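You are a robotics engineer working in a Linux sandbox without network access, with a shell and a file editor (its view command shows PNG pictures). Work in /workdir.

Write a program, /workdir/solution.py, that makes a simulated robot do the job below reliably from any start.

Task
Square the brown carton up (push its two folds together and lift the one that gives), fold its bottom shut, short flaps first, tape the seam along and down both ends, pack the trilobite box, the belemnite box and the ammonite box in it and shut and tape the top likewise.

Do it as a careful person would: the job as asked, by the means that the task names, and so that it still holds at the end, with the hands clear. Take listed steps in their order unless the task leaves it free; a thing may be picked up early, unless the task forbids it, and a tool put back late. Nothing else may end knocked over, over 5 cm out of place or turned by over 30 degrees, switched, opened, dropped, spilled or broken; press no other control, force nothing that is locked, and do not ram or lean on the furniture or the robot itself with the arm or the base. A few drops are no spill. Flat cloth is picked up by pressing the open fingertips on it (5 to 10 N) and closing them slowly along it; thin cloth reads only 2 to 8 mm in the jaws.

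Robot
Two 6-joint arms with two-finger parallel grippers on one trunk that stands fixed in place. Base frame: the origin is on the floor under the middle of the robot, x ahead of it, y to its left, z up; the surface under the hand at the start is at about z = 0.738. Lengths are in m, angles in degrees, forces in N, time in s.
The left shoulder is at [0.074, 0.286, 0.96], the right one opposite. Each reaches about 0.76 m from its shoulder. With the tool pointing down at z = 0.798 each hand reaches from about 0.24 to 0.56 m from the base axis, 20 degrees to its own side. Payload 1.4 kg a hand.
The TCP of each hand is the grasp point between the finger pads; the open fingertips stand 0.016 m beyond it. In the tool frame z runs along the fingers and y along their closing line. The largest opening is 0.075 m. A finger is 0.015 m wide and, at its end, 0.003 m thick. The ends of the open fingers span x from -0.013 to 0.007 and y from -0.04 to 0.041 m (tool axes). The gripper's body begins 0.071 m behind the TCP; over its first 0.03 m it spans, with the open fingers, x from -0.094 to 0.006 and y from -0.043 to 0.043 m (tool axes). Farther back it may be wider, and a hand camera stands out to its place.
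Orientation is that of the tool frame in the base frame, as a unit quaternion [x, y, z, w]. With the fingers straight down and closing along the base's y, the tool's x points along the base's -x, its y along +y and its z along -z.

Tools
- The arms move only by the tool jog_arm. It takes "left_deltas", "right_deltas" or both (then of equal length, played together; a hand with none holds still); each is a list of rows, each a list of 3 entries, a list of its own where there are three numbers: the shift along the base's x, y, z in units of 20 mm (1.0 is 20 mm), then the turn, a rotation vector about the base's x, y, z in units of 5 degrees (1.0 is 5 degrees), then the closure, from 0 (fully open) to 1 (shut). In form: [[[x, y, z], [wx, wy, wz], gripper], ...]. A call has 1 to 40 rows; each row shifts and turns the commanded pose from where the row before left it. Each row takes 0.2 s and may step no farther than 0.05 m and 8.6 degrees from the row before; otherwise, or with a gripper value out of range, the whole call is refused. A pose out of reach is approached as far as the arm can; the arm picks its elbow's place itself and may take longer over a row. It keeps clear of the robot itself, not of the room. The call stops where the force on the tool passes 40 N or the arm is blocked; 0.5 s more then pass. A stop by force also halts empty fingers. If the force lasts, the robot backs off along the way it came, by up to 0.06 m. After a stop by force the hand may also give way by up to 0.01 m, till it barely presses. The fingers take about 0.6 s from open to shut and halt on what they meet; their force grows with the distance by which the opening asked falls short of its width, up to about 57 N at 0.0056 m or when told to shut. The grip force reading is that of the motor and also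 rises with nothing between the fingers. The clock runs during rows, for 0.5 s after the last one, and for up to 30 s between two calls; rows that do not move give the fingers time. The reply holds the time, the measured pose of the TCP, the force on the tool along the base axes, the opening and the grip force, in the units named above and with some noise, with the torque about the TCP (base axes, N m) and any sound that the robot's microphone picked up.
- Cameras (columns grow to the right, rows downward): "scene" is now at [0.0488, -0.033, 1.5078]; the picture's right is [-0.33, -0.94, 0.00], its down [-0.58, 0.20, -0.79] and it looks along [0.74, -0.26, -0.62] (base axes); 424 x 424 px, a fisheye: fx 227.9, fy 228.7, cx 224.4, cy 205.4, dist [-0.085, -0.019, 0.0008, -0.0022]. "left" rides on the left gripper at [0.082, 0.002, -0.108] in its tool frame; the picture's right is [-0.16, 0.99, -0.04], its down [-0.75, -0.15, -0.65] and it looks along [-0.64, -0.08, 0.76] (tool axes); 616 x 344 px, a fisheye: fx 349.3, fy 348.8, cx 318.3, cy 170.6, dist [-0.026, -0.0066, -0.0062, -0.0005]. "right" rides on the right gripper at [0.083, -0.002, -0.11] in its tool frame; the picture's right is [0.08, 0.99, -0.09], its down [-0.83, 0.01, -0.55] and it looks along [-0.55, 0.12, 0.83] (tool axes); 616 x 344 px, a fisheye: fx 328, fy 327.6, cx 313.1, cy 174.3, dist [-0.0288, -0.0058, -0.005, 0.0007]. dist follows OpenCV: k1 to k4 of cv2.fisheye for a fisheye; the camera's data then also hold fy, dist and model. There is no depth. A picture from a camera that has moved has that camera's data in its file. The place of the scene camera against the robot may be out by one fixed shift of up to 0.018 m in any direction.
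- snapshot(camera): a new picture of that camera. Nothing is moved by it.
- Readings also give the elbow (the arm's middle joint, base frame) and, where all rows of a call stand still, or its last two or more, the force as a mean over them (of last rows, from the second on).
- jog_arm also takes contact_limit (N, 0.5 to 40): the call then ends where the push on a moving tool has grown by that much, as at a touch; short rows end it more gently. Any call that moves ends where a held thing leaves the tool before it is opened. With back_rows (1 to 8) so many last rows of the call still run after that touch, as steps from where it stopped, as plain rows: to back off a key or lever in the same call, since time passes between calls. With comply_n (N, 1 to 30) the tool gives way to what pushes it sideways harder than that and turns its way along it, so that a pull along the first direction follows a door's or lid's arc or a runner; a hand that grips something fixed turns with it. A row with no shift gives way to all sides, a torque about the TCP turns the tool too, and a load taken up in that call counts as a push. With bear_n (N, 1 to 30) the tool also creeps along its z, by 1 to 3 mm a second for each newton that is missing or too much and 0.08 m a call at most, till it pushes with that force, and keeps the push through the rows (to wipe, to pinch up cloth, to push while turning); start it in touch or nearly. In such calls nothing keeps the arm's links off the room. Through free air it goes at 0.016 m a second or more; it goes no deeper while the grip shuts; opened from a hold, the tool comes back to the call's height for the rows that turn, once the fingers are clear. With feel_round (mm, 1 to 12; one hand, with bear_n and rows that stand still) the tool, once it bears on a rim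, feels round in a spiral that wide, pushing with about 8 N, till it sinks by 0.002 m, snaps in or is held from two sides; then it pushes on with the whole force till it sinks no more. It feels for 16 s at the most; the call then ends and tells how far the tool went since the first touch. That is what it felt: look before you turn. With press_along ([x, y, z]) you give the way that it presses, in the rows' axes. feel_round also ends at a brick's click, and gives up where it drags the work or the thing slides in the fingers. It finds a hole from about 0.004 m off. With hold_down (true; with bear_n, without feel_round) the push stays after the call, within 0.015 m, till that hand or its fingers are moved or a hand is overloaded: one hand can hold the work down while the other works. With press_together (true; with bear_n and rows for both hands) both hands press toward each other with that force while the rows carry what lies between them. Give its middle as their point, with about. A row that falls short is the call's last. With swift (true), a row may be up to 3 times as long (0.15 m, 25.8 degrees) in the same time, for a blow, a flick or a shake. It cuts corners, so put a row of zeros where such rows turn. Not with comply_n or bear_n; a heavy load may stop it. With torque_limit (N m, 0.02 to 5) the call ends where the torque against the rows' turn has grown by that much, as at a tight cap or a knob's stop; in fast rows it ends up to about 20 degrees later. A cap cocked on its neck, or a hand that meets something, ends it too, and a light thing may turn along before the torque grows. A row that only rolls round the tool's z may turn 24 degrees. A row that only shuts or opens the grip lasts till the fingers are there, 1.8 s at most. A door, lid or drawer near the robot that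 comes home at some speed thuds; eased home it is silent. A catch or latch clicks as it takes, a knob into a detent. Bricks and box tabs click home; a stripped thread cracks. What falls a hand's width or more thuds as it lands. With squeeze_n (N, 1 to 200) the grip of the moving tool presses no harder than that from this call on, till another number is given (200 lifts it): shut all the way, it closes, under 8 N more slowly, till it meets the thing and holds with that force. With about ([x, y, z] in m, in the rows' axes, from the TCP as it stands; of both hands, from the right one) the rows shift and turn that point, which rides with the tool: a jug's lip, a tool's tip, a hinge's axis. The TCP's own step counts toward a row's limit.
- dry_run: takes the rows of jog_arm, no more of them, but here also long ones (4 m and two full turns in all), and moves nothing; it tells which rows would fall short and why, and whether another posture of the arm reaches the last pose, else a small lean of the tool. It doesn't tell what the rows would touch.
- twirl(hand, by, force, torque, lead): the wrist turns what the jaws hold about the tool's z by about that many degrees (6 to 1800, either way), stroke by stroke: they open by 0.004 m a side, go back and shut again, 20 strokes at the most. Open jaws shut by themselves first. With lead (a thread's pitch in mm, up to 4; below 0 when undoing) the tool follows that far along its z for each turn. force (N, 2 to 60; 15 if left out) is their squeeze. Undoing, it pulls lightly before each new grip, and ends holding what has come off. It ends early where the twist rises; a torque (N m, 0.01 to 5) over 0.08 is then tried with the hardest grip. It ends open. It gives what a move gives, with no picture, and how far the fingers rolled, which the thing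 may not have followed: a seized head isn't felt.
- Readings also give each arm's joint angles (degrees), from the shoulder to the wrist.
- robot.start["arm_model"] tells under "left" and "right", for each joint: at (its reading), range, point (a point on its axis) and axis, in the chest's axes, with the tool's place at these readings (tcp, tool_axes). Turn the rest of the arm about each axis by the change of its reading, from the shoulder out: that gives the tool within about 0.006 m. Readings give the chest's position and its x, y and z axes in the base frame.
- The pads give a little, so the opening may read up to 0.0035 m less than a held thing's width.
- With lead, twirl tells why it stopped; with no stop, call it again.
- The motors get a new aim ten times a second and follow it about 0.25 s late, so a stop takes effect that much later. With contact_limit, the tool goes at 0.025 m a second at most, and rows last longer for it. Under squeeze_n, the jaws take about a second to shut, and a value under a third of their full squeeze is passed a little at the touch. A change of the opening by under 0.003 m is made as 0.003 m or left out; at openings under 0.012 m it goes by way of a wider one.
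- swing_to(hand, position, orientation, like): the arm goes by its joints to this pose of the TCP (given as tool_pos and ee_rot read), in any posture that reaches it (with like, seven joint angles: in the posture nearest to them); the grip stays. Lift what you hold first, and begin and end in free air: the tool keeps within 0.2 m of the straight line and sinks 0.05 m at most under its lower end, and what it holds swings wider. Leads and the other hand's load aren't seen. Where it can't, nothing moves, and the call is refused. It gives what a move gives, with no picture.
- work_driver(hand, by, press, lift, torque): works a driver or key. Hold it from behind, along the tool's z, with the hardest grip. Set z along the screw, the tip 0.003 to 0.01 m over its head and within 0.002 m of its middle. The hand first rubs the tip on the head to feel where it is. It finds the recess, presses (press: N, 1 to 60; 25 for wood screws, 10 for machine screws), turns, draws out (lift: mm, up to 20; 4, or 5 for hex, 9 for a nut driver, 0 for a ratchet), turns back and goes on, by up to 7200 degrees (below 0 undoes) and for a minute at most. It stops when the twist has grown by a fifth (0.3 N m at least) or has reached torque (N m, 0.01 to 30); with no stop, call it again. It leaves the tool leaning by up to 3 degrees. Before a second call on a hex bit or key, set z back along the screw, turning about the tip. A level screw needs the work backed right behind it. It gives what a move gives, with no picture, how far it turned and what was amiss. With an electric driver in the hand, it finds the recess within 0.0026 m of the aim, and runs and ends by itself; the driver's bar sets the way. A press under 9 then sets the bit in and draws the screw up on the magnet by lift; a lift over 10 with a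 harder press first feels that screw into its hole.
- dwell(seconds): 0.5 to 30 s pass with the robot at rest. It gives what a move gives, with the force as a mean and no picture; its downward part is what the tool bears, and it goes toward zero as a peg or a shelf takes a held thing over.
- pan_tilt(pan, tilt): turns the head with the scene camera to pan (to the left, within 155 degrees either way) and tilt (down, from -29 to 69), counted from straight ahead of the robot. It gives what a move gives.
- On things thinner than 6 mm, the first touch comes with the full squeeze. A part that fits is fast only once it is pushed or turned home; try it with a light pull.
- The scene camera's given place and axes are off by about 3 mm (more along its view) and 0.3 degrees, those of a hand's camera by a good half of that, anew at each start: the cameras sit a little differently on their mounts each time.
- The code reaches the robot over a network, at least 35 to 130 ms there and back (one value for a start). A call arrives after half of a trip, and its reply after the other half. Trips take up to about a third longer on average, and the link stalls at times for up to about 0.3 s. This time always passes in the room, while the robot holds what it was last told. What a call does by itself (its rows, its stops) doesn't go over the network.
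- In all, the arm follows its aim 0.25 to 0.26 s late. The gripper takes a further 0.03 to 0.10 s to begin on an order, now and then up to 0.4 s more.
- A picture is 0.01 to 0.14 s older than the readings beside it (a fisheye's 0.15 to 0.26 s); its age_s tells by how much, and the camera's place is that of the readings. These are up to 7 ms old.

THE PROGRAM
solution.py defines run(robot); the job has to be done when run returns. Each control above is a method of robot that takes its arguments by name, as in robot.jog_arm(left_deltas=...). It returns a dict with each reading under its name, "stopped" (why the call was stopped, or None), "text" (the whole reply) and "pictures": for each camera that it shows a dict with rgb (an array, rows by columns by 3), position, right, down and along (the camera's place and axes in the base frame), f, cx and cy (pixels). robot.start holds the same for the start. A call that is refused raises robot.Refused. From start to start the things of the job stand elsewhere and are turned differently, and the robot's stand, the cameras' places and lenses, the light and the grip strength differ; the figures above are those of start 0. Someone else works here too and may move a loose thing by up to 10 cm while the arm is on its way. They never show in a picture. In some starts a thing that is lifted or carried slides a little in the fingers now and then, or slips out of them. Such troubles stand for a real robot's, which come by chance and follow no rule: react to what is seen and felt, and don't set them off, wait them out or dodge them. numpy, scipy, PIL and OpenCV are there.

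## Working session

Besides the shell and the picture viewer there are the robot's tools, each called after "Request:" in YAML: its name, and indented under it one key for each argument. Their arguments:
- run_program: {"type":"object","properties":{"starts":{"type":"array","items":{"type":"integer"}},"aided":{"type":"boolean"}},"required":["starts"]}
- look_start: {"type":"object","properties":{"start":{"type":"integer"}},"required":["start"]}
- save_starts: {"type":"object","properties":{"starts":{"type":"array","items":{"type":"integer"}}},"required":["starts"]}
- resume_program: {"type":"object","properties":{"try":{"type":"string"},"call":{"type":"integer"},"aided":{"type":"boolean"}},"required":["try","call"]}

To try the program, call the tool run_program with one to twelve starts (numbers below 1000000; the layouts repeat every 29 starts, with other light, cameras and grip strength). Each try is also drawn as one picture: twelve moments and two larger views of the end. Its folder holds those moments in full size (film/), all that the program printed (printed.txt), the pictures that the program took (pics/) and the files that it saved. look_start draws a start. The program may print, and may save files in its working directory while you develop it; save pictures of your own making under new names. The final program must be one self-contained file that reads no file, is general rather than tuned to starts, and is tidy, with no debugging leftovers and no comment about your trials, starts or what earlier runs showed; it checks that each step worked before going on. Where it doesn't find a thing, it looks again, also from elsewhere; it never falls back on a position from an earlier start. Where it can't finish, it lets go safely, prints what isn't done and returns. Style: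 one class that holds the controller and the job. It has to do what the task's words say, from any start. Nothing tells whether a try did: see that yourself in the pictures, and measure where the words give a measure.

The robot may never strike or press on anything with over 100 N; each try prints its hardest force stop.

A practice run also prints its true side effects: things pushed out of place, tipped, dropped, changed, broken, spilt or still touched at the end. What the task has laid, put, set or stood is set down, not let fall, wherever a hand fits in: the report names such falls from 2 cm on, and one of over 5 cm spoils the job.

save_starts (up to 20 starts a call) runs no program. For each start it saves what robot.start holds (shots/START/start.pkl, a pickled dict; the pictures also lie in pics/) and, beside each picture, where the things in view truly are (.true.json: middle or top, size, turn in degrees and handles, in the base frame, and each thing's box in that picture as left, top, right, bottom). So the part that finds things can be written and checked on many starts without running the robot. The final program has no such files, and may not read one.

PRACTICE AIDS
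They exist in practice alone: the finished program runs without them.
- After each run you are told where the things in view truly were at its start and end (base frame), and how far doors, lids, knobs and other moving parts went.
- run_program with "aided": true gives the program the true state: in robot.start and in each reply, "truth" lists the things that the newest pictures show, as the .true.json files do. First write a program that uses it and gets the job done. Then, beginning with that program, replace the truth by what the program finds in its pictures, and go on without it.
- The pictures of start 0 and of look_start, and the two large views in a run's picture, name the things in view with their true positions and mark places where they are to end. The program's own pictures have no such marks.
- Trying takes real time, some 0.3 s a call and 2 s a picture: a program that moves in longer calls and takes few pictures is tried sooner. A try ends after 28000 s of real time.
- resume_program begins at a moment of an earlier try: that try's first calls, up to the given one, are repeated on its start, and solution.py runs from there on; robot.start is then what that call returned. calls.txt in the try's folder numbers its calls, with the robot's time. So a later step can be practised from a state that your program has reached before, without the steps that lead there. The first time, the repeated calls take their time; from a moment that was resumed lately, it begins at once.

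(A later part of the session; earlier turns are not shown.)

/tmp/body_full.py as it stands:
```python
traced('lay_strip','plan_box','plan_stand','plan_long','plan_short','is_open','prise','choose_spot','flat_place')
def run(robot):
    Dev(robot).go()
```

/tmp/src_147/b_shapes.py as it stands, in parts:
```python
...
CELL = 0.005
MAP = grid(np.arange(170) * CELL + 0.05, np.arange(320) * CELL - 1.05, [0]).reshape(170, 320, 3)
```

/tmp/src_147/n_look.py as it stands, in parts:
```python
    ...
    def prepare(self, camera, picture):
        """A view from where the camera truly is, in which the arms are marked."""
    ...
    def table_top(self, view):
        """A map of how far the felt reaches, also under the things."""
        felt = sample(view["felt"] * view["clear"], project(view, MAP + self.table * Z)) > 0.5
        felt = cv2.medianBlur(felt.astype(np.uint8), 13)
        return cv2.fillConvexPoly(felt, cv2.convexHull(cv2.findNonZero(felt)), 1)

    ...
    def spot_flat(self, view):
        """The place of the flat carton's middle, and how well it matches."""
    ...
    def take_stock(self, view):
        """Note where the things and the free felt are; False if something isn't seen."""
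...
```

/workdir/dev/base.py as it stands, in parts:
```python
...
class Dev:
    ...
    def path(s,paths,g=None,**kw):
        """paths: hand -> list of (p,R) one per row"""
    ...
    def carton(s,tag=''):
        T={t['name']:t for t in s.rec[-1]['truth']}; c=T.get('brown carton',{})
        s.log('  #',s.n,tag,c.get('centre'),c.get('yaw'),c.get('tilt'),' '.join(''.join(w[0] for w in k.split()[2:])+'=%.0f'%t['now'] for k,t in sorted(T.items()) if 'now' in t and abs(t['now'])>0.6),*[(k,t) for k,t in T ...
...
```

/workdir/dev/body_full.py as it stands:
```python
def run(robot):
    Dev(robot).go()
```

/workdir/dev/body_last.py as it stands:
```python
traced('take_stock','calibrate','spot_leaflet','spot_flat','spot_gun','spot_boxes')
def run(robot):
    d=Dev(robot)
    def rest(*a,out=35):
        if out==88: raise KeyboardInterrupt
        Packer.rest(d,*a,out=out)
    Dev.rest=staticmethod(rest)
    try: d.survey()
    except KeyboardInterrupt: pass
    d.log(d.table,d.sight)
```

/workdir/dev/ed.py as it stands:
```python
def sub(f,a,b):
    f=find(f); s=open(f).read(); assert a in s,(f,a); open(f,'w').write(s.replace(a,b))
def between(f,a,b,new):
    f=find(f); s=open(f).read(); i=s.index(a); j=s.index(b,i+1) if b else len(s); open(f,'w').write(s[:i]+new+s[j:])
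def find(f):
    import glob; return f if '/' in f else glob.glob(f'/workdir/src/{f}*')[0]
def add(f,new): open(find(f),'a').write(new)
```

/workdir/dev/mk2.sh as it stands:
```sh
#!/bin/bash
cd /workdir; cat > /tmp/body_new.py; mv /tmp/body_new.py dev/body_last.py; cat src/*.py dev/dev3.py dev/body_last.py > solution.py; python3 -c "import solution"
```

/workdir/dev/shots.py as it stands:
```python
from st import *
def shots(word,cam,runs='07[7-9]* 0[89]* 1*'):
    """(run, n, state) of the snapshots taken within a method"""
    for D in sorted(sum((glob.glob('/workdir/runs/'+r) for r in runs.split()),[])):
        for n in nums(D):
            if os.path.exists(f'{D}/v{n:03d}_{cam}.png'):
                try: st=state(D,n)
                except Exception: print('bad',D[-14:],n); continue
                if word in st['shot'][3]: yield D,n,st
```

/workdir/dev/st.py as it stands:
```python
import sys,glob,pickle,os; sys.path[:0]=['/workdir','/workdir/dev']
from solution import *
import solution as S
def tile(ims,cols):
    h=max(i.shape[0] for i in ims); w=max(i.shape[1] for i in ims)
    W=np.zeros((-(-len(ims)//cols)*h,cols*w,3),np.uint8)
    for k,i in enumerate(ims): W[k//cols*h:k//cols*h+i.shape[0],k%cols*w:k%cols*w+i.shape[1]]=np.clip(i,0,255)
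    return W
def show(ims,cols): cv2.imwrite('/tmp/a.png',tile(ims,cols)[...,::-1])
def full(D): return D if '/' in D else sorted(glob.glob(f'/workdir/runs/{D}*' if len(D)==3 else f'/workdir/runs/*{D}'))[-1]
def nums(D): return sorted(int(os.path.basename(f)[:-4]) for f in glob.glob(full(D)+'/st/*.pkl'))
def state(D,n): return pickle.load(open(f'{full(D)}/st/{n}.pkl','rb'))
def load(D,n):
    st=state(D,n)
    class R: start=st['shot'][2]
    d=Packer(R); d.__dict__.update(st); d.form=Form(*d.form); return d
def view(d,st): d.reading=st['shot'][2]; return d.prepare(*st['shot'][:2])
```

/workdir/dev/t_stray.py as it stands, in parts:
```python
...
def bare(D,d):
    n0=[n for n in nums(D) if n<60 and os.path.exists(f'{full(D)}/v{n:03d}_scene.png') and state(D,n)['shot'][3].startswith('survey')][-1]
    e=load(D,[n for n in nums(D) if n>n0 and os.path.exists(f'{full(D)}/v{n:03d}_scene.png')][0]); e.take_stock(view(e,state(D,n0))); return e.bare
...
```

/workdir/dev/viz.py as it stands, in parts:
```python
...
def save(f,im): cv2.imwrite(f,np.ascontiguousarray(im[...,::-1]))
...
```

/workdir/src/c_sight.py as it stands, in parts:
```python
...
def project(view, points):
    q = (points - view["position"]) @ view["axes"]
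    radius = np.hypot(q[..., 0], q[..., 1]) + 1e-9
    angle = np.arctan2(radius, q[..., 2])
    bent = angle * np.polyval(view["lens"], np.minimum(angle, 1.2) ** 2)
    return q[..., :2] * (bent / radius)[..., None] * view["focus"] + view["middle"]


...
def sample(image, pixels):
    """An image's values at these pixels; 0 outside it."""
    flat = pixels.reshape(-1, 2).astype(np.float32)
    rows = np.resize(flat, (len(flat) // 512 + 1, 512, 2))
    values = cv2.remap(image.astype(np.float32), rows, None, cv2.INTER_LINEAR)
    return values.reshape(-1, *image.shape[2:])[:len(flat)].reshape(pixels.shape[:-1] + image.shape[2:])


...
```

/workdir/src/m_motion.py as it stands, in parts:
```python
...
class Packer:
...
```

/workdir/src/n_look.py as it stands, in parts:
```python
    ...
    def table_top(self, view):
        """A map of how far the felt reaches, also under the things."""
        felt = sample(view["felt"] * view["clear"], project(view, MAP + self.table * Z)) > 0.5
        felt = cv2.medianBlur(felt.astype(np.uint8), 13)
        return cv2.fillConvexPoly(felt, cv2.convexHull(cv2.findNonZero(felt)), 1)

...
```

View /tmp/a.png

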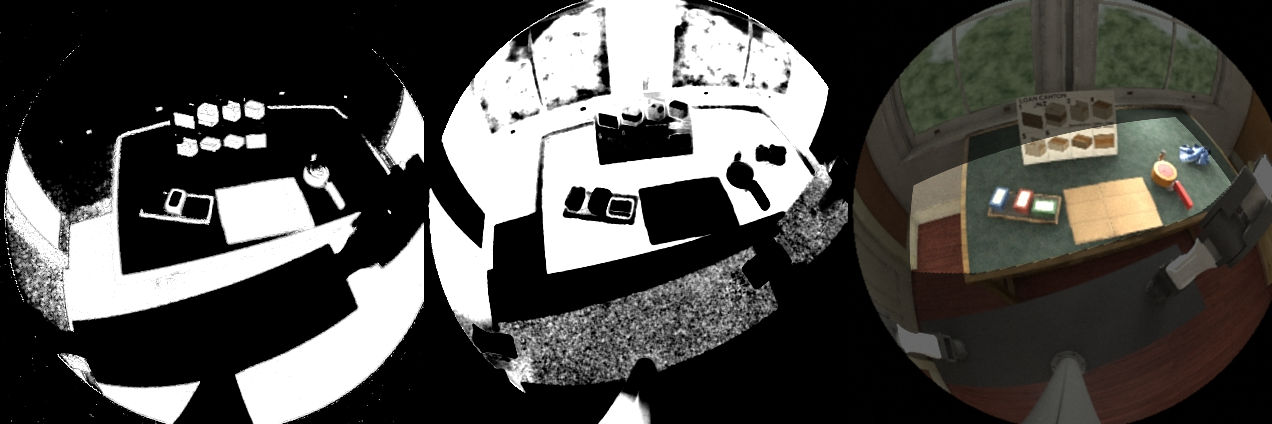

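```bash
cd /workdir
cut -c1-260 dev/t_leaf.py | head -14; grep -n "^MAP\|^CELL" src/*.py; grep -n "table_top\|on_table" src/*.py | cut -c1-60; ls runs/1[1-5]*/pics/004_scene.png | wc -l; ls shots | wc -l
```

```text
from shots import *
import json
ims=[]
for D in sorted(glob.glob('/workdir/runs/049*')+glob.glob('/workdir/runs/07[7-9]*')+glob.glob('/workdir/runs/0[89]*')):
    N=[n for n in nums(D) if n<40]; T={}
    if not N: continue
    sts=[state(D,n) for n in N]
    for x in sts: T.update(x['truth'])
    st=sts[0]
    if 'shot' not in st or 'survey' not in st['shot'][3] or 'carton leaflet' not in T: continue
    class R: start=st['shot'][2]
    d=Packer(R); v=view(d,st)
    if not d.take_stock(v): print(D,'nostock'); continue
    l=T['carton leaflet']
src/b_shapes.py:150:CELL = 0.005
src/b_shapes.py:151:MAP = grid(np.arange(170) * CELL + 0.05, np.arange(320) * CELL - 1.05, [0]).reshape(170, 320, 3)
src/n_look.py:46:    def table_top(self, view):
src/n_look.py:52:    def on_table(self, view, places):
src/n_look.py:53:        return places[on_map(cv2.erode(self
src/n_look.py:63:                                  (view["fe
src/n_look.py:75:                               self.on_tabl
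src/n_look.py:143:        other = cv2.morphologyEx(cv2.media
src/n_look.py:259:                 + (on_map(self.table_top(
src/q_pack.py:64:            around = self.on_table(view, se
152
49
```

```bash
cd /workdir && cat > dev/firsts.py <<'E'
from st import *
import json
READ=state('156',3)['shot'][2]
def firsts():
    seen=set()
    for f in sorted(glob.glob('/workdir/runs/*/pics/004_scene.png'),reverse=True):
        n=int(f.split('start')[1].split('/')[0])
        if n in seen or f<'/workdir/runs/077': continue
        p=json.load(open(f[:-3]+'json')); p['rgb']=cv2.imread(f)[...,::-1].copy()
        if p['along'][2]>-0.8: continue
        seen.add(n)
        class R: start=READ
        d=Packer(R); yield n,d,d.prepare('scene',p)
E
cat > /tmp/s.py <<'E'
from firsts import *
rows=[]
for n,d,v in firsts():
    px=project(v,MAP+d.table*Z)
    felt=cv2.medianBlur((sample(v['felt']*v['clear'],px)>0.5).astype(np.uint8),5); tint=sample(v['tint'],px)
    k,lab,stats,cen=cv2.connectedComponentsWithStats(felt,connectivity=4)
    keep=cv2.medianBlur(felt,13)
    for i in range(1,k):
        if (keep*(lab==i)).sum()>0:
            t=np.median(tint[lab==i],0); ch=np.linalg.norm(np.diff(cv2.blur(tint,(5,5))[(lab==i)&(keep>0)]),axis=1)
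            rows.append([n,stats[i,4],*MAP[lab==i].mean(0)[:2],np.linalg.norm(np.diff(t)),t.mean(),t[0]-t[1],np.percentile(ch,90)])
R=np.array(rows); np.save('/tmp/comp.npy',R); print(len(set(R[:,0])),len(R))
print(np.histogram(R[:,4],np.arange(0,.31,.02))[0])
np.set_printoptions(suppress=True,precision=2,linewidth=150)
print(R[(R[:,4]>.045)&(R[:,4]<.1)][:14]); big=R[R[:,1]>8000]; print(len(big),big[:,4].max(),np.percentile(big[:,7],[50,90,100]))
print(R[(R[:,4]<=.045)&(R[:,1]<8000)][:8])
E
dev/py /tmp/s.py
```

```text
193 435
[182  35   3   0   5  10  15  10  23  44  50  23  19   9   7]
[[500140.       65.        0.35     -0.05      0.09      0.32     -0.05      0.13]
 [500139.      111.        0.38     -1.02      0.05      0.7      -0.01      0.17]
 [500074.      134.        0.39      0.2       0.09     -0.24      0.09      0.17]
 [500072.      250.        0.38      0.11      0.1       0.14      0.09      0.21]
 [500025.      156.        0.37      0.04      0.1       0.05      0.09      0.16]
 [500009.       52.        0.57      0.21      0.09     -0.48      0.06      0.14]]
196 0.041820406913757324 [0.06 0.09 0.19]
[[500161.      592.        0.31     -0.41      0.01     -0.03      0.01      0.14]
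 [500140.      455.        0.28     -0.09      0.02      0.        0.02      0.11]
 [500140.      113.        0.35     -1.02      0.03      0.57      0.        0.16]
 [500132.      605.        0.31     -0.4       0.01      0.03      0.01      0.13]
 [500121.     7114.        0.59      0.23      0.02     -0.16     -0.02      0.16]
 [500103.      656.        0.31     -0.41      0.02     -0.1       0.02      0.12]
 [500092.     6431.        0.55      0.24      0.02     -0.1      -0.02      0.05]
 [500085.      728.        0.36      0.01      0.02     -0.31      0.01      0.13]]
```

```bash
cd /workdir && cat > /tmp/s.py <<'E'
from firsts import *
out={}
for n,d,v in firsts():
    if n%2!=int(sys.argv[2]): continue
    top=d.table_top(v); p,s=d.spot_flat(v); ok=d.take_stock(v)
    out[n]=[ok,top.sum()*CELL**2,*p[:2],s,d.light,len(d.obstacles.get('clutter',[])),d.bare.sum() if ok else 0,*(d.gun[:2] if ok else [0,0])]
pickle.dump(out,open(f'/tmp/stock_{sys.argv[1]}{sys.argv[2]}.pkl','wb'))
E
(dev/py /tmp/s.py old 0 & dev/py /tmp/s.py old 1; wait)
python3 - <<'E'
import sys; sys.path.insert(0,'dev'); from ed import *
sub('n','''        """A map of how far the felt reaches, also under the things."""
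        felt = sample(view["felt"] * view["clear"], project(view, MAP + self.table * Z)) > 0.5
        felt = cv2.medianBlur(felt.astype(np.uint8), 13)
''','''        """A map of how far the felt reaches, also under the things. Stretches of another tint, such as walls, don't count."""
        pixels = project(view, MAP + self.table * Z)
        felt = cv2.medianBlur((sample(view["felt"] * view["clear"], pixels) > 0.5).astype(np.uint8), 5)
        (count, stretches), tints = cv2.connectedComponents(felt, connectivity=4), sample(view["tint"], pixels)
        for stretch in (stretches == i for i in range(1, count)):
            tint = np.median(tints[stretch], 0)
            felt[stretch] = np.linalg.norm(np.diff(tint)) < 0.07 and tint.mean() < 0.4
        felt = cv2.medianBlur(felt, 13)
''')
E
dev/mk2.sh < dev/body_full.py; (dev/py /tmp/s.py new 0 & dev/py /tmp/s.py new 1; wait)
cat > /tmp/c.py <<'E'
import pickle,numpy as np
np.set_printoptions(suppress=True,precision=2,linewidth=150)
L=lambda k:{n:np.array(v,float) for i in(0,1) for n,v in pickle.load(open(f'/tmp/stock_{k}{i}.pkl','rb')).items()}
O,N=L('old'),L('new')
for name,D in(('old',O),('new',N)):
    med={l:np.median([v for n,v in N.items() if n%29==l],0) for l in range(29)}
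    print(name,'fail',[n for n in D if not D[n][0]],'misplaced',[n for n in D if np.abs((D[n]-med[n%29])[[2,3,8,9]]).max()>.02],'area off',len([n for n in D if abs(D[n][1]/med[n%29][1]-1)>.07]))
print([(n,round(N[n][1]/med[n%29][1],2)) for n in N if abs(N[n][1]/med[n%29][1]-1)>.07][:12])
A=np.array(list(N.values())); print('light',np.sort(A[:,5])[:6],'score',np.sort(A[:,4])[:6],'clutter changed',[(n,O[n][6],N[n][6]) for n in N if O[n][6]!=N[n][6]][:10])
E
python3 /tmp/c.py | sed 's/np.float64//g'
```

```text
Traceback (most recent call last):
  File "/tmp/s.py", line 5, in <module>
    top=d.table_top(v); p,s=d.spot_flat(v); ok=d.take_stock(v)
  File "/workdir/solution.py", line 890, in table_top
    return cv2.fillConvexPoly(felt, cv2.convexHull(cv2.findNonZero(felt)), 1)
                                    ~~~~~~~~~~~~~~^^^^^^^^^^^^^^^^^^^^^^^
cv2.error: OpenCV(4.12.0) /io/opencv/modules/imgproc/src/convhull.cpp:143: error: (-215:Assertion failed) total >= 0 && (depth == CV_32F || depth == CV_32S) in function 'convexHull'

Traceback (most recent call last):
  File "/tmp/s.py", line 5, in <module>
    top=d.table_top(v); p,s=d.spot_flat(v); ok=d.take_stock(v)
  File "/workdir/solution.py", line 890, in table_top
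    return cv2.fillConvexPoly(felt, cv2.convexHull(cv2.findNonZero(felt)), 1)
                                    ~~~~~~~~~~~~~~^^^^^^^^^^^^^^^^^^^^^^^
cv2.error: OpenCV(4.12.0) /io/opencv/modules/imgproc/src/convhull.cpp:143: error: (-215:Assertion failed) total >= 0 && (depth == CV_32F || depth == CV_32S) in function 'convexHull'

Traceback (most recent call last):
  File "/tmp/c.py", line 4, in <module>
    O,N=L('old'),L('new')
                 ~^^^^^^^
  File "/tmp/c.py", line 3, in <lambda>
    L=lambda k:{n:np.array(v,float) for i in(0,1) for n,v in pickle.load(open(f'/tmp/stock_{k}{i}.pkl','rb')).items()}
                                                                         ~~~~^^^^^^^^^^^^^^^^^^^^^^^^^^^^^^^
FileNotFoundError: [Errno 2] No such file or directory: '/tmp/stock_new0.pkl'
```

```bash
cd /workdir && cat > /tmp/d.py <<'E'
from firsts import *
R=np.load('/tmp/comp.npy'); np.set_printoptions(suppress=True,precision=2,linewidth=150); k=0
for i,(n,d,v) in enumerate(firsts()):
    try: d.table_top(v)
    except cv2.error:
        print(i,n,v['green'],R[R[:,0]==n][:3]); k+=1
        if k>2: break
E
dev/py /tmp/d.py; grep -n "def sample" -A8 src/c_sight.py
```

```text
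12 500147 [4.01 4.15 4.08] [[500147.    21646.        0.59     -0.33      0.04      0.5      -0.02      0.07]]
84 500060 [3.94 4.12 4.02] [[500060.    22045.        0.58     -0.35      0.04      0.53     -0.01      0.07]
 [500060.      216.        0.85      0.52      0.2       0.83      0.2       0.21]]
96 500046 [3.96 4.16 4.07] [[500046.    24219.        0.56     -0.32      0.03      0.47     -0.02      0.05]
 [500046.       44.        0.5       0.17      0.1       0.29      0.08      0.15]]
27:def sample(image, pixels):
28-    """An image's values at these pixels; 0 outside it."""
29-    flat = pixels.reshape(-1, 2).astype(np.float32)
30-    rows = np.resize(flat, (len(flat) // 512 + 1, 512, 2))
31-    values = cv2.remap(image.astype(np.float32), rows, None, cv2.INTER_LINEAR)
32-    return values.reshape(-1, *image.shape[2:])[:len(flat)].reshape(pixels.shape[:-1] + image.shape[2:])
33-
34-
35-def on_map(image, points):
```

```bash
cd /workdir && sed -n 1,175p src/n_look.py
```

```text
    # ------------------------------------------------------------------ sight

    def look(self, camera="scene"):
        if camera in SIDE:
            self.call("dwell", seconds=0.6)
        return self.prepare(camera, self.call("snapshot", camera=camera)["pictures"][camera])

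    def prepare(self, camera, picture):
        """A view from where the camera truly is, in which the arms are marked."""
        view = dict(view_of(picture), camera=camera)
        if camera == "scene":
            view["mount"] = view["position"]
        else:
            p, axes = np.array(self.reading[camera + "_tool_pos"]), from_quaternion(self.reading[camera + "_ee_rot"])
            view["mount"], view["joints"] = ((view["position"] - p) @ axes, axes.T @ view["axes"]), self.joints(camera)
        self.set_camera(view)
        clear = 1 - silhouette(view, [(STAND[0] + y * Y, STAND[1], STAND[2] * [1, 0.1, 1])
                                      for y in np.arange(-0.42, 0.43, 0.07) if camera == "scene"])
        for hand in SIDE:
            centres, radii = self.balls(hand, *self.pose(hand), self.width(hand))
            limbs = np.linspace(centres[-1], [centres[-5], shoulder(hand) - 0.06 * Z], 12).reshape(-1, 3)
            centres, radii = np.vstack([centres, limbs]), np.r_[radii, [0.038] * 24] + (0.005 if hand == camera else 0.012)
            ahead = (centres - view["position"]) @ view["axes"]
            for pixel, radius, q in zip(project(view, centres), radii, ahead):
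                if q[2] > radius:
                    cv2.circle(clear, (int(pixel[0]), int(pixel[1])),
                               int(view["focus"][0] * radius / np.linalg.norm(q)) + 1, 0, -1)
        view["clear"] = clear * (cv2.blur(view["rgb"].max(-1), (5, 5)) > 14)
        classify(view, self.table, self.brown, self.green)
        return view

    def set_camera(self, view):
        if view["camera"] == "scene":
            view["position"] = view["mount"] + self.sight
        else:
            p, axes = self.true_pose(view["camera"], view["joints"])
            view["position"], view["axes"] = p + axes @ (view["mount"][0] + self.bracket[view["camera"]]), axes @ view["mount"][1]
        return view

    def places(self, step=0.02, turns=range(0, 360, 15), near=None, reach=0.13):
        """Places to search: all over the table, or near one."""
        low, high = ([0.2, -0.85], [0.72, 0.42]) if near is None else (near[:2] - reach, near[:2] + reach)
        return grid(np.arange(low[0], high[0], step), np.arange(low[1], high[1], step), [self.table], turns)

    def table_top(self, view):
        """A map of how far the felt reaches, also under the things. Stretches of another tint, such as walls, don't count."""
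        pixels = project(view, MAP + self.table * Z)
        felt = cv2.medianBlur((sample(view["felt"] * view["clear"], pixels) > 0.5).astype(np.uint8), 5)
        (count, stretches), tints = cv2.connectedComponents(felt, connectivity=4), sample(view["tint"], pixels)
        for stretch in (stretches == i for i in range(1, count)):
            tint = np.median(tints[stretch], 0)
            felt[stretch] = np.linalg.norm(np.diff(tint)) < 0.07 and tint.mean() < 0.4
        felt = cv2.medianBlur(felt, 13)
        return cv2.fillConvexPoly(felt, cv2.convexHull(cv2.findNonZero(felt)), 1)

    def on_table(self, view, places):
        return places[on_map(cv2.erode(self.table_top(view), np.ones((13, 13))), places) > 0.5]

    def cover(self, view, *names):
        """The part of a view that these things cover."""
        return silhouette(view, [box for name in names for box in self.obstacles.get(name, [])])

    def spot_flat(self, view):
        """The place of the flat carton's middle, and how well it matches."""
        inside, weights = grid(np.linspace(-0.1, 0.1, 4), np.linspace(-0.155, 0.155, 5), [0.01]), view["card"] * view["clear"]
        guesses = [home_in(view, [(view["card"], inside), (view["card"], border(0.104, 0.158, 0.01)),
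                                  (view["felt"], border(0.134, 0.188))], self.on_table(view, self.places(0.02, turns)))
                   for turns in np.arange(-63, 117, 9).reshape(4, -1)]
        place, score = max(guesses, key=lambda guess: guess[1] + sample(weights, project(view, at(guess[0], inside))).mean())
        return trace(view, place, 0.024), score

    def spot_gun(self, view):
        """The place under the middle of the lying gun, and how well it matches."""
        thing, lift = np.max([view["card"], view["red"], view["glare"], (1 - view["felt"]) / 2], 0), GUN_HEIGHT * Z
        handle = HANDLE + lift + grid(np.linspace(-0.052, 0.045, 6), [0], [0.008])
        around = np.vstack([handle[:5] + 0.034 * Y, handle[:5] - 0.034 * Y,
                            handle[:1] - 0.03 * X, ring(ROLL + lift, 0.09)[[2, 3, 7, 8]]])
        place, score = home_in(view, [(spread(view["red"], 3), handle), (thing, ring(ROLL + lift, 0.046)), (1 - thing, around)],
                               self.on_table(view, self.places(0.015, range(-180, 180, 10))))
        fitted = fit(view, (2 * thing - 1) * view["clear"], lambda p: gun_shape(p, 1), place, [0.004, 0.004, 0, 2])[0]
        return (fitted if np.linalg.norm(fitted[:2] - place[:2]) < 0.025 else place), score

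    def spot_stray_gun(self, view):
        """Guesses of score, place and rest for a gun that is where bare felt was seen before; none if it isn't to be seen."""
        others = self.cover(view, "carton", *self.boxes)
        free = self.bare * view["clear"] * (1 - spread(others, 9))
        thing = np.max([view["card"], view["red"], view["glare"], ramp(view["tint"][..., 0], 0.2, 0.6) * (1 - view["felt"])], 0)
        weights = np.minimum(2 * thing - 1, free) * view["clear"]
        middle = ground(view, cv2.minMaxLoc(cv2.GaussianBlur((view["card"] + thing) * free, (0, 0), 8))[3], self.table + 0.04)
        guesses = []
        for face, (turn, _) in RESTS.items():
            for way in range(0, 360, 45):
                place, score = fit(view, weights, lambda p: gun_shape(p, face, GUN + PLATE),
                                   np.r_[(middle - rot("z", way) @ turn @ ROLL)[:2], self.table, way], [0.016, 0.016, 0, 16])
                guesses.append((score, place, face))
        guesses.sort(key=lambda guess: -guess[0])
        score, place, face = guesses[0]
        filled = cv2.mean(weights / 2 + view["card"] * free / 3, silhouette(view, gun_shape(place, face)))[0]
        self.note("gun", place, score / 2 + filled, face)
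        guesses = [(score - 0.2 * sum(face == rest and apart(place - seen) < 0.03 for seen, rest in self.doubted), place, face)
                   for score, place, face in guesses[:20]]
        return self.weigh_guns(view, guesses, free) if score / 2 + filled > 0.52 else []

    def weigh_guns(self, view, guesses, free=1):
        """These guesses, the best first, with scores that also count how well the gun's red parts fit a view."""
        weights, weighed = np.minimum(2 * view["red"] + view["glare"] * (1 - view["red"]) - 1, free) * view["clear"], []
        for score, place, face in guesses:
            ray = view["position"] - place[:3]
            shows_hub = ray @ frame(place)[1] @ RESTS[face][0] @ Z > 0
            shape = partial(gun_shape, face=face, parts=RED_PARTS if shows_hub else RED_PARTS[:1])
            best = fit(view, weights, shape, place, [0.001, 0.001, 0, 0.5])[0]
            area = weights[silhouette(view, shape(best)) > 0].sum() * (ray @ ray) / view["focus"][0] ** 2
            weighed.append((score + 50 * area - 5 * apart(best - place), place, face))
        return sorted(weighed, key=lambda guess: -guess[0])

    def spot_hub(self, view):
        """The gun on its proper face in a view from close by, by its red handle and its red hub."""
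        handle, hub = HANDLE + grid(np.linspace(-0.02, 0.055, 5), [0], [GUN_HEIGHT + 0.014]), ROLL + (GUN_HEIGHT + 0.026) * Z
        red = np.maximum(view["red"], view["glare"])
        place, score = home_in(view, [(red, handle), (red, ring(hub, 0.027)), (1 - view["red"], ring(hub, 0.047)),
                                      (1 - red, np.vstack([handle[:4] + 0.022 * Y, handle[:4] - 0.022 * Y, ring(hub, 0.066)]))],
                               self.places(0.008, self.gun[3] + np.arange(-25, 26, 5), self.gun, 0.05))
        return fit(view, (red + view["red"] / 2 - 0.75) * view["clear"],
                   lambda p: gun_shape(p, 1, RED_PARTS), place, [0.002, 0.002, 0, 1])[0], score

    def spot_leaflet(self, view):
        """The place of the standing leaflet's front edge, which is brighter than the felt, and how well it matches."""
        across, felt, paper = np.linspace(-0.195, 0.195, 9), view["felt"], ramp(view["tint"][..., 0], 0.15, 0.45)
        others = spread(self.cover(view, "carton", "gun", "board"), 3)
        return home_in(dict(view, clear=view["clear"] * (1 - others)),
                       [(paper, grid([0.005], across, [0.008])), (np.maximum(paper, 1 - felt), grid([0.03], across, [0.09])),
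                        (1 - paper, grid([-0.009], across, [0])), (felt, grid([-0.02, 0, 0.02], [-0.235, 0.235], [0]))],
                       grid(np.arange(0.44, 0.86, 0.007), np.arange(-0.55, 0.2, 0.025), [self.table], range(-36, 37, 4)))

    def spot_board(self, view):
        lids = np.array(list(self.boxes.values()))[:, :2]
        start = np.r_[lids.mean(0), self.table, heading(np.linalg.svd(lids - lids.mean(0))[2][1])]
        others = self.cover(view, "carton", *self.boxes)
        return home_in(dict(view, clear=view["clear"] * (1 - others)),
                       [(1 - view["felt"], border(0.055, 0.133, 0.01)), (view["felt"], border(0.074, 0.152))],
                       self.places(0.006, start[3] + np.arange(-15, 16, 3), start, 0.02))[0]

    def spot_clutter(self, view):
        """Boxes around what else lies there with felt all round it."""
        known = spread(self.cover(view, "carton", "gun", "leaflet", "board", *self.boxes), 11)
        other = sample((1 - view["felt"]) * view["clear"] * (1 - known), project(view, MAP + (self.table + 0.02) * Z)) > 0.6
        other = cv2.morphologyEx(cv2.medianBlur(other * self.table_top(view), 5), cv2.MORPH_OPEN, np.ones((9, 9)))
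        boxes = []
        for contour in cv2.findContours(other.T.copy(), cv2.RETR_EXTERNAL, cv2.CHAIN_APPROX_NONE)[0]:
            middle, size, turn = cv2.minAreaRect(contour)
            place, half = np.r_[MAP[0, 0, :2] + np.array(middle) * CELL, self.table + 0.02, turn], np.array(size) * CELL / 2
            if sample(view["felt"], project(view, at(place, border(*half + 0.015)))).mean() > 0.7 and half.max() < 0.2:
                boxes += placed(place, [(TCP, np.eye(3), np.r_[half, 0.02])])
        return boxes

    def spot_boxes(self, view, centre, reach, step):
        """The places of the lids at this height, by the boxes' names."""
        found, best = {}, {name: 0.45 * np.linalg.norm(colour) for name, colour in SPECIMENS.items()}
        for place, tint in labels(view, centre, reach, step):
            likeness = {name: tint @ unit(colour) for name, colour in SPECIMENS.items()}
            name = max(likeness, key=likeness.get)
            if likeness[name] > max(best[name], 0.7 * np.linalg.norm(tint)):
                found[name], best[name] = place, likeness[name]
        return found

    def spot_fallen_box(self, view, name, places):
        """The place of a box on whichever face, by its colour, or None; it is higher if the box stands on its end."""
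        colour = paint(view["tint"], name)
        size = int(0.035 * view["focus"][0] / np.linalg.norm(places.mean(0)[:3] - view["position"]))
        colour = cv2.morphologyEx(cv2.morphologyEx(colour, cv2.MORPH_OPEN, np.ones((3, 3))),
                                  cv2.MORPH_CLOSE, np.ones((size | 1,) * 2))
        places = places[self.room(places, np.array([0.02 * Z]), name, "board")[0] > 0.005]
        start = search(view, [(colour, ring(0.025 * Z, 0.02)), (colour, ring(0.025 * Z, 0.008))], places)[0]
        start[2] += BOARD_HEIGHT * (box_distance(start[:3] + 0.005 * Z, self.obstacles["board"][0]) < 0)
```

```bash
cd /workdir && cat /tmp/s.py; echo ------; cat /tmp/c.py; echo -----; cat dev/firsts.py; ls /tmp/stock_*; wc -l /tmp/final_154.py src/*
```

```text
from firsts import *
out={}
for n,d,v in firsts():
    if n%2!=int(sys.argv[2]): continue
    top=d.table_top(v); p,s=d.spot_flat(v); ok=d.take_stock(v)
    out[n]=[ok,top.sum()*CELL**2,*p[:2],s,d.light,len(d.obstacles.get('clutter',[])),d.bare.sum() if ok else 0,*(d.gun[:2] if ok else [0,0])]
pickle.dump(out,open(f'/tmp/stock_{sys.argv[1]}{sys.argv[2]}.pkl','wb'))
------
import pickle,numpy as np
np.set_printoptions(suppress=True,precision=2,linewidth=150)
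L=lambda k:{n:np.array(v,float) for i in(0,1) for n,v in pickle.load(open(f'/tmp/stock_{k}{i}.pkl','rb')).items()}
O,N=L('old'),L('new')
for name,D in(('old',O),('new',N)):
    med={l:np.median([v for n,v in N.items() if n%29==l],0) for l in range(29)}
    print(name,'fail',[n for n in D if not D[n][0]],'misplaced',[n for n in D if np.abs((D[n]-med[n%29])[[2,3,8,9]]).max()>.02],'area off',len([n for n in D if abs(D[n][1]/med[n%29][1]-1)>.07]))
print([(n,round(N[n][1]/med[n%29][1],2)) for n in N if abs(N[n][1]/med[n%29][1]-1)>.07][:12])
A=np.array(list(N.values())); print('light',np.sort(A[:,5])[:6],'score',np.sort(A[:,4])[:6],'clutter changed',[(n,O[n][6],N[n][6]) for n in N if O[n][6]!=N[n][6]][:10])
-----
from st import *
import json
READ=state('156',3)['shot'][2]
def firsts():
    seen=set()
    for f in sorted(glob.glob('/workdir/runs/*/pics/004_scene.png'),reverse=True):
        n=int(f.split('start')[1].split('/')[0])
        if n in seen or f<'/workdir/runs/077': continue
        p=json.load(open(f[:-3]+'json')); p['rgb']=cv2.imread(f)[...,::-1].copy()
        if p['along'][2]>-0.8: continue
        seen.add(n)
        class R: start=READ
        d=Packer(R); yield n,d,d.prepare('scene',p)
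/tmp/stock_old0.pkl
/tmp/stock_old1.pkl
  2372 /tmp/final_154.py
   157 src/a_head.py
   152 src/b_shapes.py
   201 src/c_sight.py
    54 src/d_ways.py
   271 src/m_motion.py
   355 src/n_look.py
   391 src/o_carton.py
   552 src/p_tape.py
   261 src/q_pack.py
  4766 total
```

```bash
cd /workdir && sed -n 175,356p src/n_look.py; grep -n "def classify" -A32 src/c_sight.py
```

```text
        start[2] += BOARD_HEIGHT * (box_distance(start[:3] + 0.005 * Z, self.obstacles["board"][0]) < 0)
        weights, guesses = (2 * colour - 1) * view["clear"], []
        for half, turn in product(BOX_RESTS, (0, 60, 120)):
            shape, top = [(half * Z, np.eye(3), half)], 2 * half[2] if half[2] > half[0] else BOX_HEIGHT
            place = fit(view, weights, lambda p: placed(p, shape), start + [0, 0, 0, turn], [0.008, 0.008, 0, 16])[0]
            guesses.append((weights[silhouette(view, placed(place, shape)) > 0], place + [0, 0, top, 0]))
        covered, place = max(guesses, key=lambda guess: guess[0].sum())
        self.note("fallen", place, covered.mean())
        return place if covered.sum() > 0.3 * covered.size else None

    def spot_box(self, view, name):
        """A box's place from close by, or None. Where it was last seen its label will do, since glare may bleach its colour."""
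        before = self.boxes[name]
        for place, _ in labels(view, before[:3], 0.08, 0.0007):
            if np.linalg.norm((place - before)[:2]) < 0.025:
                return place
        found = self.spot_boxes(view, before[:3], 0.08, 0.0007)
        return found[name] if name in found else self.spot_fallen_box(view, name, self.places(0.005, [0], before, 0.06))

    def vantages(self, hand, target, count):
        """Poses, as unlike as may be, from which a hand's camera overlooks a target."""
        for steep, near in ((0.72, 0.32), (0.64, 0.35), (0.56, 0.38), (0.48, 0.44), (0.4, 0.55)):
            stances = np.vstack([STANCES[STANCES @ GAZE @ Z < -steep]] * 2)
            poses = target - stances @ CAMERA - stances @ GAZE * np.repeat([near, near + 0.09], len(stances) // 2)[:, None]
            q = inverse(hand, poses, stances)
            able = np.nonzero((joint_margin(q) > 10) & (np.abs(q[:, [0, 5]]).max(1) < 65))[0]
            if len(able) > 40:
                break
        ease = self.ease(hand, poses[able] - 0.03 * Z, stances[able], TCP, (), opening=OPENING, other=self.aim[MATE[hand]])
        able = able[ease > ease.max() - 0.1]
        unlike = np.linalg.norm((q[able, None] - q[able]) * [1, 1, 1, 1, 1, 0.3], axis=-1)
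        picks = [unlike.sum(1).argmax()]
        while len(picks) < count:
            picks.append(unlike[picks].min(0).argmax())
        return [(poses[i], stances[i]) for i in sorted(able[picks], key=lambda i: q[i, 4])]

    def calibrate(self, views, place):
        """Find the errors of both arms and of the scene camera from their views of the flat carton; False if too few show it."""
        spreads = np.r_[0.02, 0.02, 0.01, 3, [0.008] * 3, ([0.8, 0.7, 0.7, 4, 1.2, 2] + [0.002] * 3 + [0.0013] * 3) * 2]

        def misfit(guess):
            values, misfits = guess * spreads, [guess]
            self.carton, self.sight = place + values[:4], values[4:7]
            for hand, own in zip(SIDE, values[7:].reshape(2, 12)):
                home = shoulder(hand) + 0.25 * X
                self.offset[hand], self.shift[hand], self.bracket[hand] = own[:6], TCP, own[9:]
                self.shift[hand] = own[6:9] + home - self.true_pose(hand, inverse(hand, home, DOWN))[0]
            for view, position, axes, firmness in fixes:
                self.set_camera(view)
                off = at(self.carton - [0, 0, 0, place[3]], position - place[:3]) - view["position"]
                misfits.append(firmness @ np.r_[off * 1000, turn_of(rot("z", values[3]) @ axes @ view["axes"].T)])
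            return np.concatenate(misfits)

        guess = np.zeros(len(spreads))
        for reach in (0.064, 0.024):
            fixes = [(view, resect(self.set_camera(view), place, trace(view, place + (guess * spreads)[:4], reach)))
                     for view in views]
            fixes = [(view, *fix) for view, fix in fixes if fix]
            guess = least_squares(misfit, guess, loss="soft_l1", f_scale=2.5, max_nfev=8, ftol=1e-3).x
        fair = np.abs(misfit(guess)[len(guess):]).reshape(-1, 6).max(1) < 6
        cameras = [fix[0]["camera"] for fix, fits in zip(fixes, fair) if fits]
        self.table, self.aim = self.carton[2], {hand: (*self.pose(hand), TCP, TIP) for hand in SIDE}
        return "scene" in cameras and min(map(cameras.count, SIDE)) > 2

    def take_stock(self, view):
        """Note where the things and the free felt are; False if something isn't seen."""
        place, score = self.spot_flat(view)
        gun, gun_score = self.spot_gun(view)
        boxes = self.spot_boxes(view, np.array([0.45, 0.0, self.table + BOARD_HEIGHT + BOX_HEIGHT]), 0.45, 0.0015)
        if score < 0 or gun_score < 0.4 or len(boxes) < len(SPECIMENS):
            return False
        red, self.light, blue = np.median(sample(view["tint"], project(view, at(place, border(0.08, 0.12)))), 0)
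        self.brown, self.green = red - blue, view["green"]
        classify(view, self.table, self.brown, self.green)
        self.set_carton(place)
        self.set_gun(gun, 1)
        for name, lid in boxes.items():
            self.set_box(name, lid)
        self.obstacles.update(table=placed([0, 0, self.table, 0], TABLE), board=placed(self.spot_board(view), BOARD))
        leaflet, score = self.spot_leaflet(view)
        if score < 0.4:
            return False
        self.obstacles["leaflet"] = placed(leaflet, LEAFLET)
        self.obstacles["clutter"] = self.spot_clutter(view)
        movable = spread(silhouette(view, self.obstacles["carton"] + self.obstacles["gun"]
                                    + placed(gun, [([0.11, -0.03, 0.03], np.eye(3), [0.045, 0.03, 0.03])])), 7)
        self.backdrop = spread((view["card"] > 0.3) * (1 - movable), 7)
        pixels = np.indices(movable.shape)[::-1].transpose(1, 2, 0)
        fixed = ((view["felt"] < 0.2) * view["clear"] * (1 - movable)
                 + (on_map(self.table_top(view), ground(view, pixels, self.table)) < 1))
        self.bare = 1 - spread(cv2.medianBlur((fixed > 0).astype(np.uint8), 3), 3)
        felt = sample(np.maximum(view["felt"] * view["clear"], movable), project(view, MAP + self.table * Z)) > 0.2
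        felt = cv2.medianBlur(felt.astype(np.uint8), 5)
        self.felt = (cv2.distanceTransform(felt, cv2.DIST_L2, 5) - cv2.distanceTransform(1 - felt, cv2.DIST_L2, 5)) * CELL
        return True

    def survey(self):
        """Find the things, and tie both arms and the scene camera to the flat carton."""
        for more, (pan, tilt) in enumerate(((-20, 58), (-10, 62), (-30, 54), (-15, 50))):
            self.rest(*SIDE, out=80 + 4 * more)
            self.call("pan_tilt", pan=pan, tilt=tilt)
            views = [self.look()]
            if not self.take_stock(views[0]):
                continue
            place = self.carton
            for hand in SIDE:
                for pose in self.vantages(hand, place[:3], 4 + more):
                    self.travel({hand: pose}, TCP)
                    views.append(self.look(hand))
                self.rest(hand)
            if any(self.calibrate(views, place - [0, 0, 0, turn]) for turn in (0, 180)):
                place = self.carton
                if self.take_stock(views[0]):
                    return self.set_carton(place)
        raise Trouble("the carton, the boxes and the tape gun were not all found")

    def set_carton(self, place, **changes):
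        self.carton, self.form = np.array(place, float), self.form._replace(**changes)
        self.obstacles["carton"] = placed(self.carton, carton_shape(self.form))

    def set_gun(self, place, face):
        self.gun, self.face, self.obstacles["gun"] = place, face, gun_shape(place, face)

    def set_box(self, name, place):
        self.boxes[name], self.obstacles[name] = place, placed(place, BOX)

    def match(self, view, place, form):
        """The place and form, near these, in which the carton fits the card in a scene view, and how well."""
        others = spread(self.cover(view, "gun", "board", *self.boxes), 5)
        weights = np.minimum(2 * view["card"] - 1, 1 - self.backdrop) * view["clear"] * (1 - others)
        found = np.r_[place, form.skew]
        for _ in range(4):
            before = found
            found, quality = fit(view, weights, lambda p: placed(p, carton_shape(form._replace(skew=p[4]))), before,
                                 [0.008, 0.008, 0, 4, 8 * shears(form)])
            if apart(found - before) < 0.01:
                break
        return found[:4], form._replace(skew=found[4]), quality

    def track(self, view=None, **changes):
        """Look where the carton is, with these changes to its form; return how far that is from where it was thought to be."""
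        before, view = self.carton, view or self.look()
        self.set_carton(before, **changes)
        place, form, quality = self.match(view, before, self.form)
        for turn in (-30, 30, -60, 60) if apart(place - before) > 0.025 and quality < 0.88 else ():
            other = self.match(view, np.r_[place[:3], before[3] + turn], self.form)
            if other[2] > quality + 0.06:
                place, form, quality = other
        if quality > 0.45:
            self.set_carton(place, skew=form.skew)
        return apart(self.carton - before)

    def tint_at(self, view, depths, heights):
        points = at(self.carton, grid(depths, np.linspace(-0.07, 0.07, 9), heights))
        return np.median(sample(view["tint"], project(view, points)), 0)

    def is_open(self, view):
        """Whether one looks into the standing carton: deep inside it is darker than its far flap, its near wall and flat card."""
        top = [self.form.rim + FLAP]
        outside = self.tint_at(view, (0.03, 0.04, 0.05), top) + self.tint_at(view, [-SHORT / 2], (0.04, 0.08, 0.12)) + self.light
        return (self.tint_at(view, (-0.05, -0.04, -0.03), top) - outside / 3)[1] < -0.17

    def shows_bottom(self, view):
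        """Whether tape runs across the near end of the lying carton."""
        middle, *sides = (self.tint_at(view, [-TUBE], (z - 0.005, z + 0.005)) @ WARM for z in (0.07, 0.025, 0.115))
        return middle > max(sides) + TAPED

    def stripe(self, view, line):
        """How much warmer the carton's colour is than on either side, at those points of a line that are in view."""
        pixels = project(view, at(self.carton, line + grid([-0.006, 0.006, -0.048, -0.04, 0.04, 0.048], [0], [0])[:, None]))
        middle, *sides = (sample(cv2.blur(view["tint"], (3, 3)), pixels) @ WARM).reshape(3, 2, -1).mean(1)
        seen = sample(view["clear"], pixels).reshape(3, 2, -1).min(1) > 0.5
        return np.where(seen[1:], middle - sides, np.inf).min(0)[seen[0] & seen[1:].any(0)]

    def room(self, places, outline, *skip):
        """How far an outline at these places stays from the other things, and how far within the felt."""
        points = at_all(places, outline)
        boxes = [box for name, own in self.obstacles.items() if name not in ("table", *skip) for box in own]
        outer, inner = (np.array([box_distance(points, (centre, axes, half * [1, 1, k])) for centre, axes, half in boxes])
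                        for k in (1, 20))
        return np.where(outer < 0, inner, outer).min((0, 2)), on_map(self.felt + 1, points).min(1) - 1
56:def classify(view, table, brown, felt):
57-    """Add to a view how much each pixel looks like felt, card, red plastic or glare, from 0 to 1."""
58-    rgb = view["rgb"] + 8
59-    spots = project(view, grid(np.arange(0.25, 0.62, 0.01), np.arange(-0.7, 0.3, 0.01), [table]))
60-    colours = sample(np.log(cv2.blur(rgb, (3, 3))), np.vstack([view["middle"], spots[sample(view["clear"], spots) > 0.99]]))
61-    if felt is None:
62-        redness = colours @ [1.2, -1, 0]
63-        felt = np.median(colours[redness <= np.percentile(redness, 25)], 0)
64-    for _ in range(3):
65-        off = colours - felt
66-        felt = np.median([felt, *colours[(np.ptp(off, axis=1) < 0.12) & (np.abs(off.mean(1)) < 0.4)]], 0)
67-    tint = np.log(cv2.GaussianBlur(rgb, (0, 0), 0.6)) - felt
68-    warmth = rgb[..., 0] - 1.2 * np.exp(felt[0] - felt[2]) * rgb[..., 2]
69-    view["green"], view["tint"], off = felt, tint, tint
70-    for _ in range(4):
71-        view["felt"] = ramp(np.linalg.norm(np.diff(off), axis=-1), 0.2, 0.1) * ramp(np.abs(off.mean(-1)), 0.7, 0.45)
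72-        weight = (view["felt"] * view["clear"])[..., None] * np.ones(3, np.float32)
73-        off = tint - cv2.blur(tint * weight, (31, 31)) / (cv2.blur(weight, (31, 31)) + 0.1)
74-    view["card"] = spread(ramp(tint[..., 0] - tint[..., 2], 0.6 * brown, 0.75 * brown),
75-                          3) * ramp(warmth / np.maximum(spread(warmth, 3), 5), 0.15, 0.85)
76-    view["red"] = ramp(np.log(rgb[..., 0] * rgb[..., 1:].min(-1) / rgb[..., 1] ** 2), 0.08, 0.24)
77-    view["glare"] = ramp(rgb.min(-1), 195, 225)
78-
79-
80-def paint(tint, name):
81-    """How much each pixel has the colour of a box, from 0 to 1."""
82-    mix, *limits = PAINTS[name]
83-    return ramp(cv2.GaussianBlur(tint @ mix, (0, 0), 1), *limits)
84-
85-
86-def search(view, probes, places):
87-    """The place at which the probes (an image and points of the thing, each) read most, and its score, 1 at best."""
88-    readings = [sample(np.dstack([(2 * image - 1) * view["clear"], view["clear"]]), project(view, at_all(places, points))).mean(1)
```

```bash
cd /workdir && python3 - <<'E'
import sys; sys.path.insert(0,'dev')
from ed import *
sub('n','''        (count, stretches), tints = cv2.connectedComponents(felt, connectivity=4), sample(view["tint"], pixels)
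        for stretch in (stretches == i for i in range(1, count)):
            tint = np.median(tints[stretch], 0)
            felt[stretch] = np.linalg.norm(np.diff(tint)) < 0.07 and tint.mean() < 0.4
''','''        (count, stretches), tint = cv2.connectedComponents(felt, connectivity=4), sample(view["tint"], pixels)
        for stretch in sorted((stretches == i for i in range(1, count)), key=np.sum)[:-1]:
            felt[stretch] = np.linalg.norm(np.diff(np.median(tint[stretch], 0))) < 0.07
''')
sub('n','Stretches of another tint, such as walls, don\'t count.','Lesser stretches count only if they have its hue.')
E
dev/mk2.sh < dev/body_full.py; time (dev/py /tmp/s.py new 0 & dev/py /tmp/s.py new 1; wait); python3 /tmp/c.py
```

```text
old fail [] misplaced [500106, 500073, 2919] area off 80
new fail [] misplaced [500106, 500073, 2919] area off 1
[(500152, np.float64(1.07))]
light [0.17 0.23 0.25 0.25 0.32 0.33] score [0.59 0.59 0.59 0.6  0.6  0.62] clutter changed [(500152, np.float64(3.0), np.float64(2.0)), (500150, np.float64(2.0), np.float64(1.0)), (500140, np.float64(2.0), np.float64(1.0)), (500092, np.float64(2.0), np.float64(1.0)), (500088, np.float64(2.0), np.float64(1.0)), (500145, np.float64(2.0), np.float64(1.0)), (500061, np.float64(2.0), np.float64(1.0)), (500045, np.float64(2.0), np.float64(1.0)), (500013, np.float64(2.0), np.float64(1.0)), (2057, np.float64(2.0), np.float64(1.0))]
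real	1m50.458s
user	3m24.431s
sys	0m7.136s
```

```bash
cd /workdir && ls -d runs/156* runs/155*500163; ls runs/155_start500163/pics | head -20; cat > /tmp/t.py <<'E'
import pickle,numpy as np
np.set_printoptions(suppress=True,precision=2,linewidth=150)
L=lambda k:{n:np.array(v,float) for i in(0,1) for n,v in pickle.load(open(f'/tmp/stock_{k}{i}.pkl','rb')).items()}
O,N=L('old'),L('new')
for n in (500163,500106,500073,2919):
    print(n,O[n],N[n],np.median([v for m,v in N.items() if m%29==n%29],0),sep='\n  ')
print([(n,n%29,int(O[n][6]),int(N[n][6])) for n in N if O[n][6]!=N[n][6]])
print({l:[int(v[6]) for m,v in N.items() if m%29==l] for l in range(29)})
E
python3 /tmp/t.py
```

```text
runs/155_start500163
runs/156_start500163
000_left.json
000_left.png
000_right.json
000_right.png
000_scene.json
000_scene.png
003_scene.json
003_scene.png
007_left.json
007_left.png
010_left.json
010_left.png
014_left.json
014_left.png
018_left.json
018_left.png
024_right.json
024_right.png
027_right.json
027_right.pngTraceback (most recent call last):
  File "/tmp/t.py", line 6, in <module>
    print(n,O[n],N[n],np.median([v for m,v in N.items() if m%29==n%29],0),sep='\n  ')
            ~^^^
KeyError: 500163
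```

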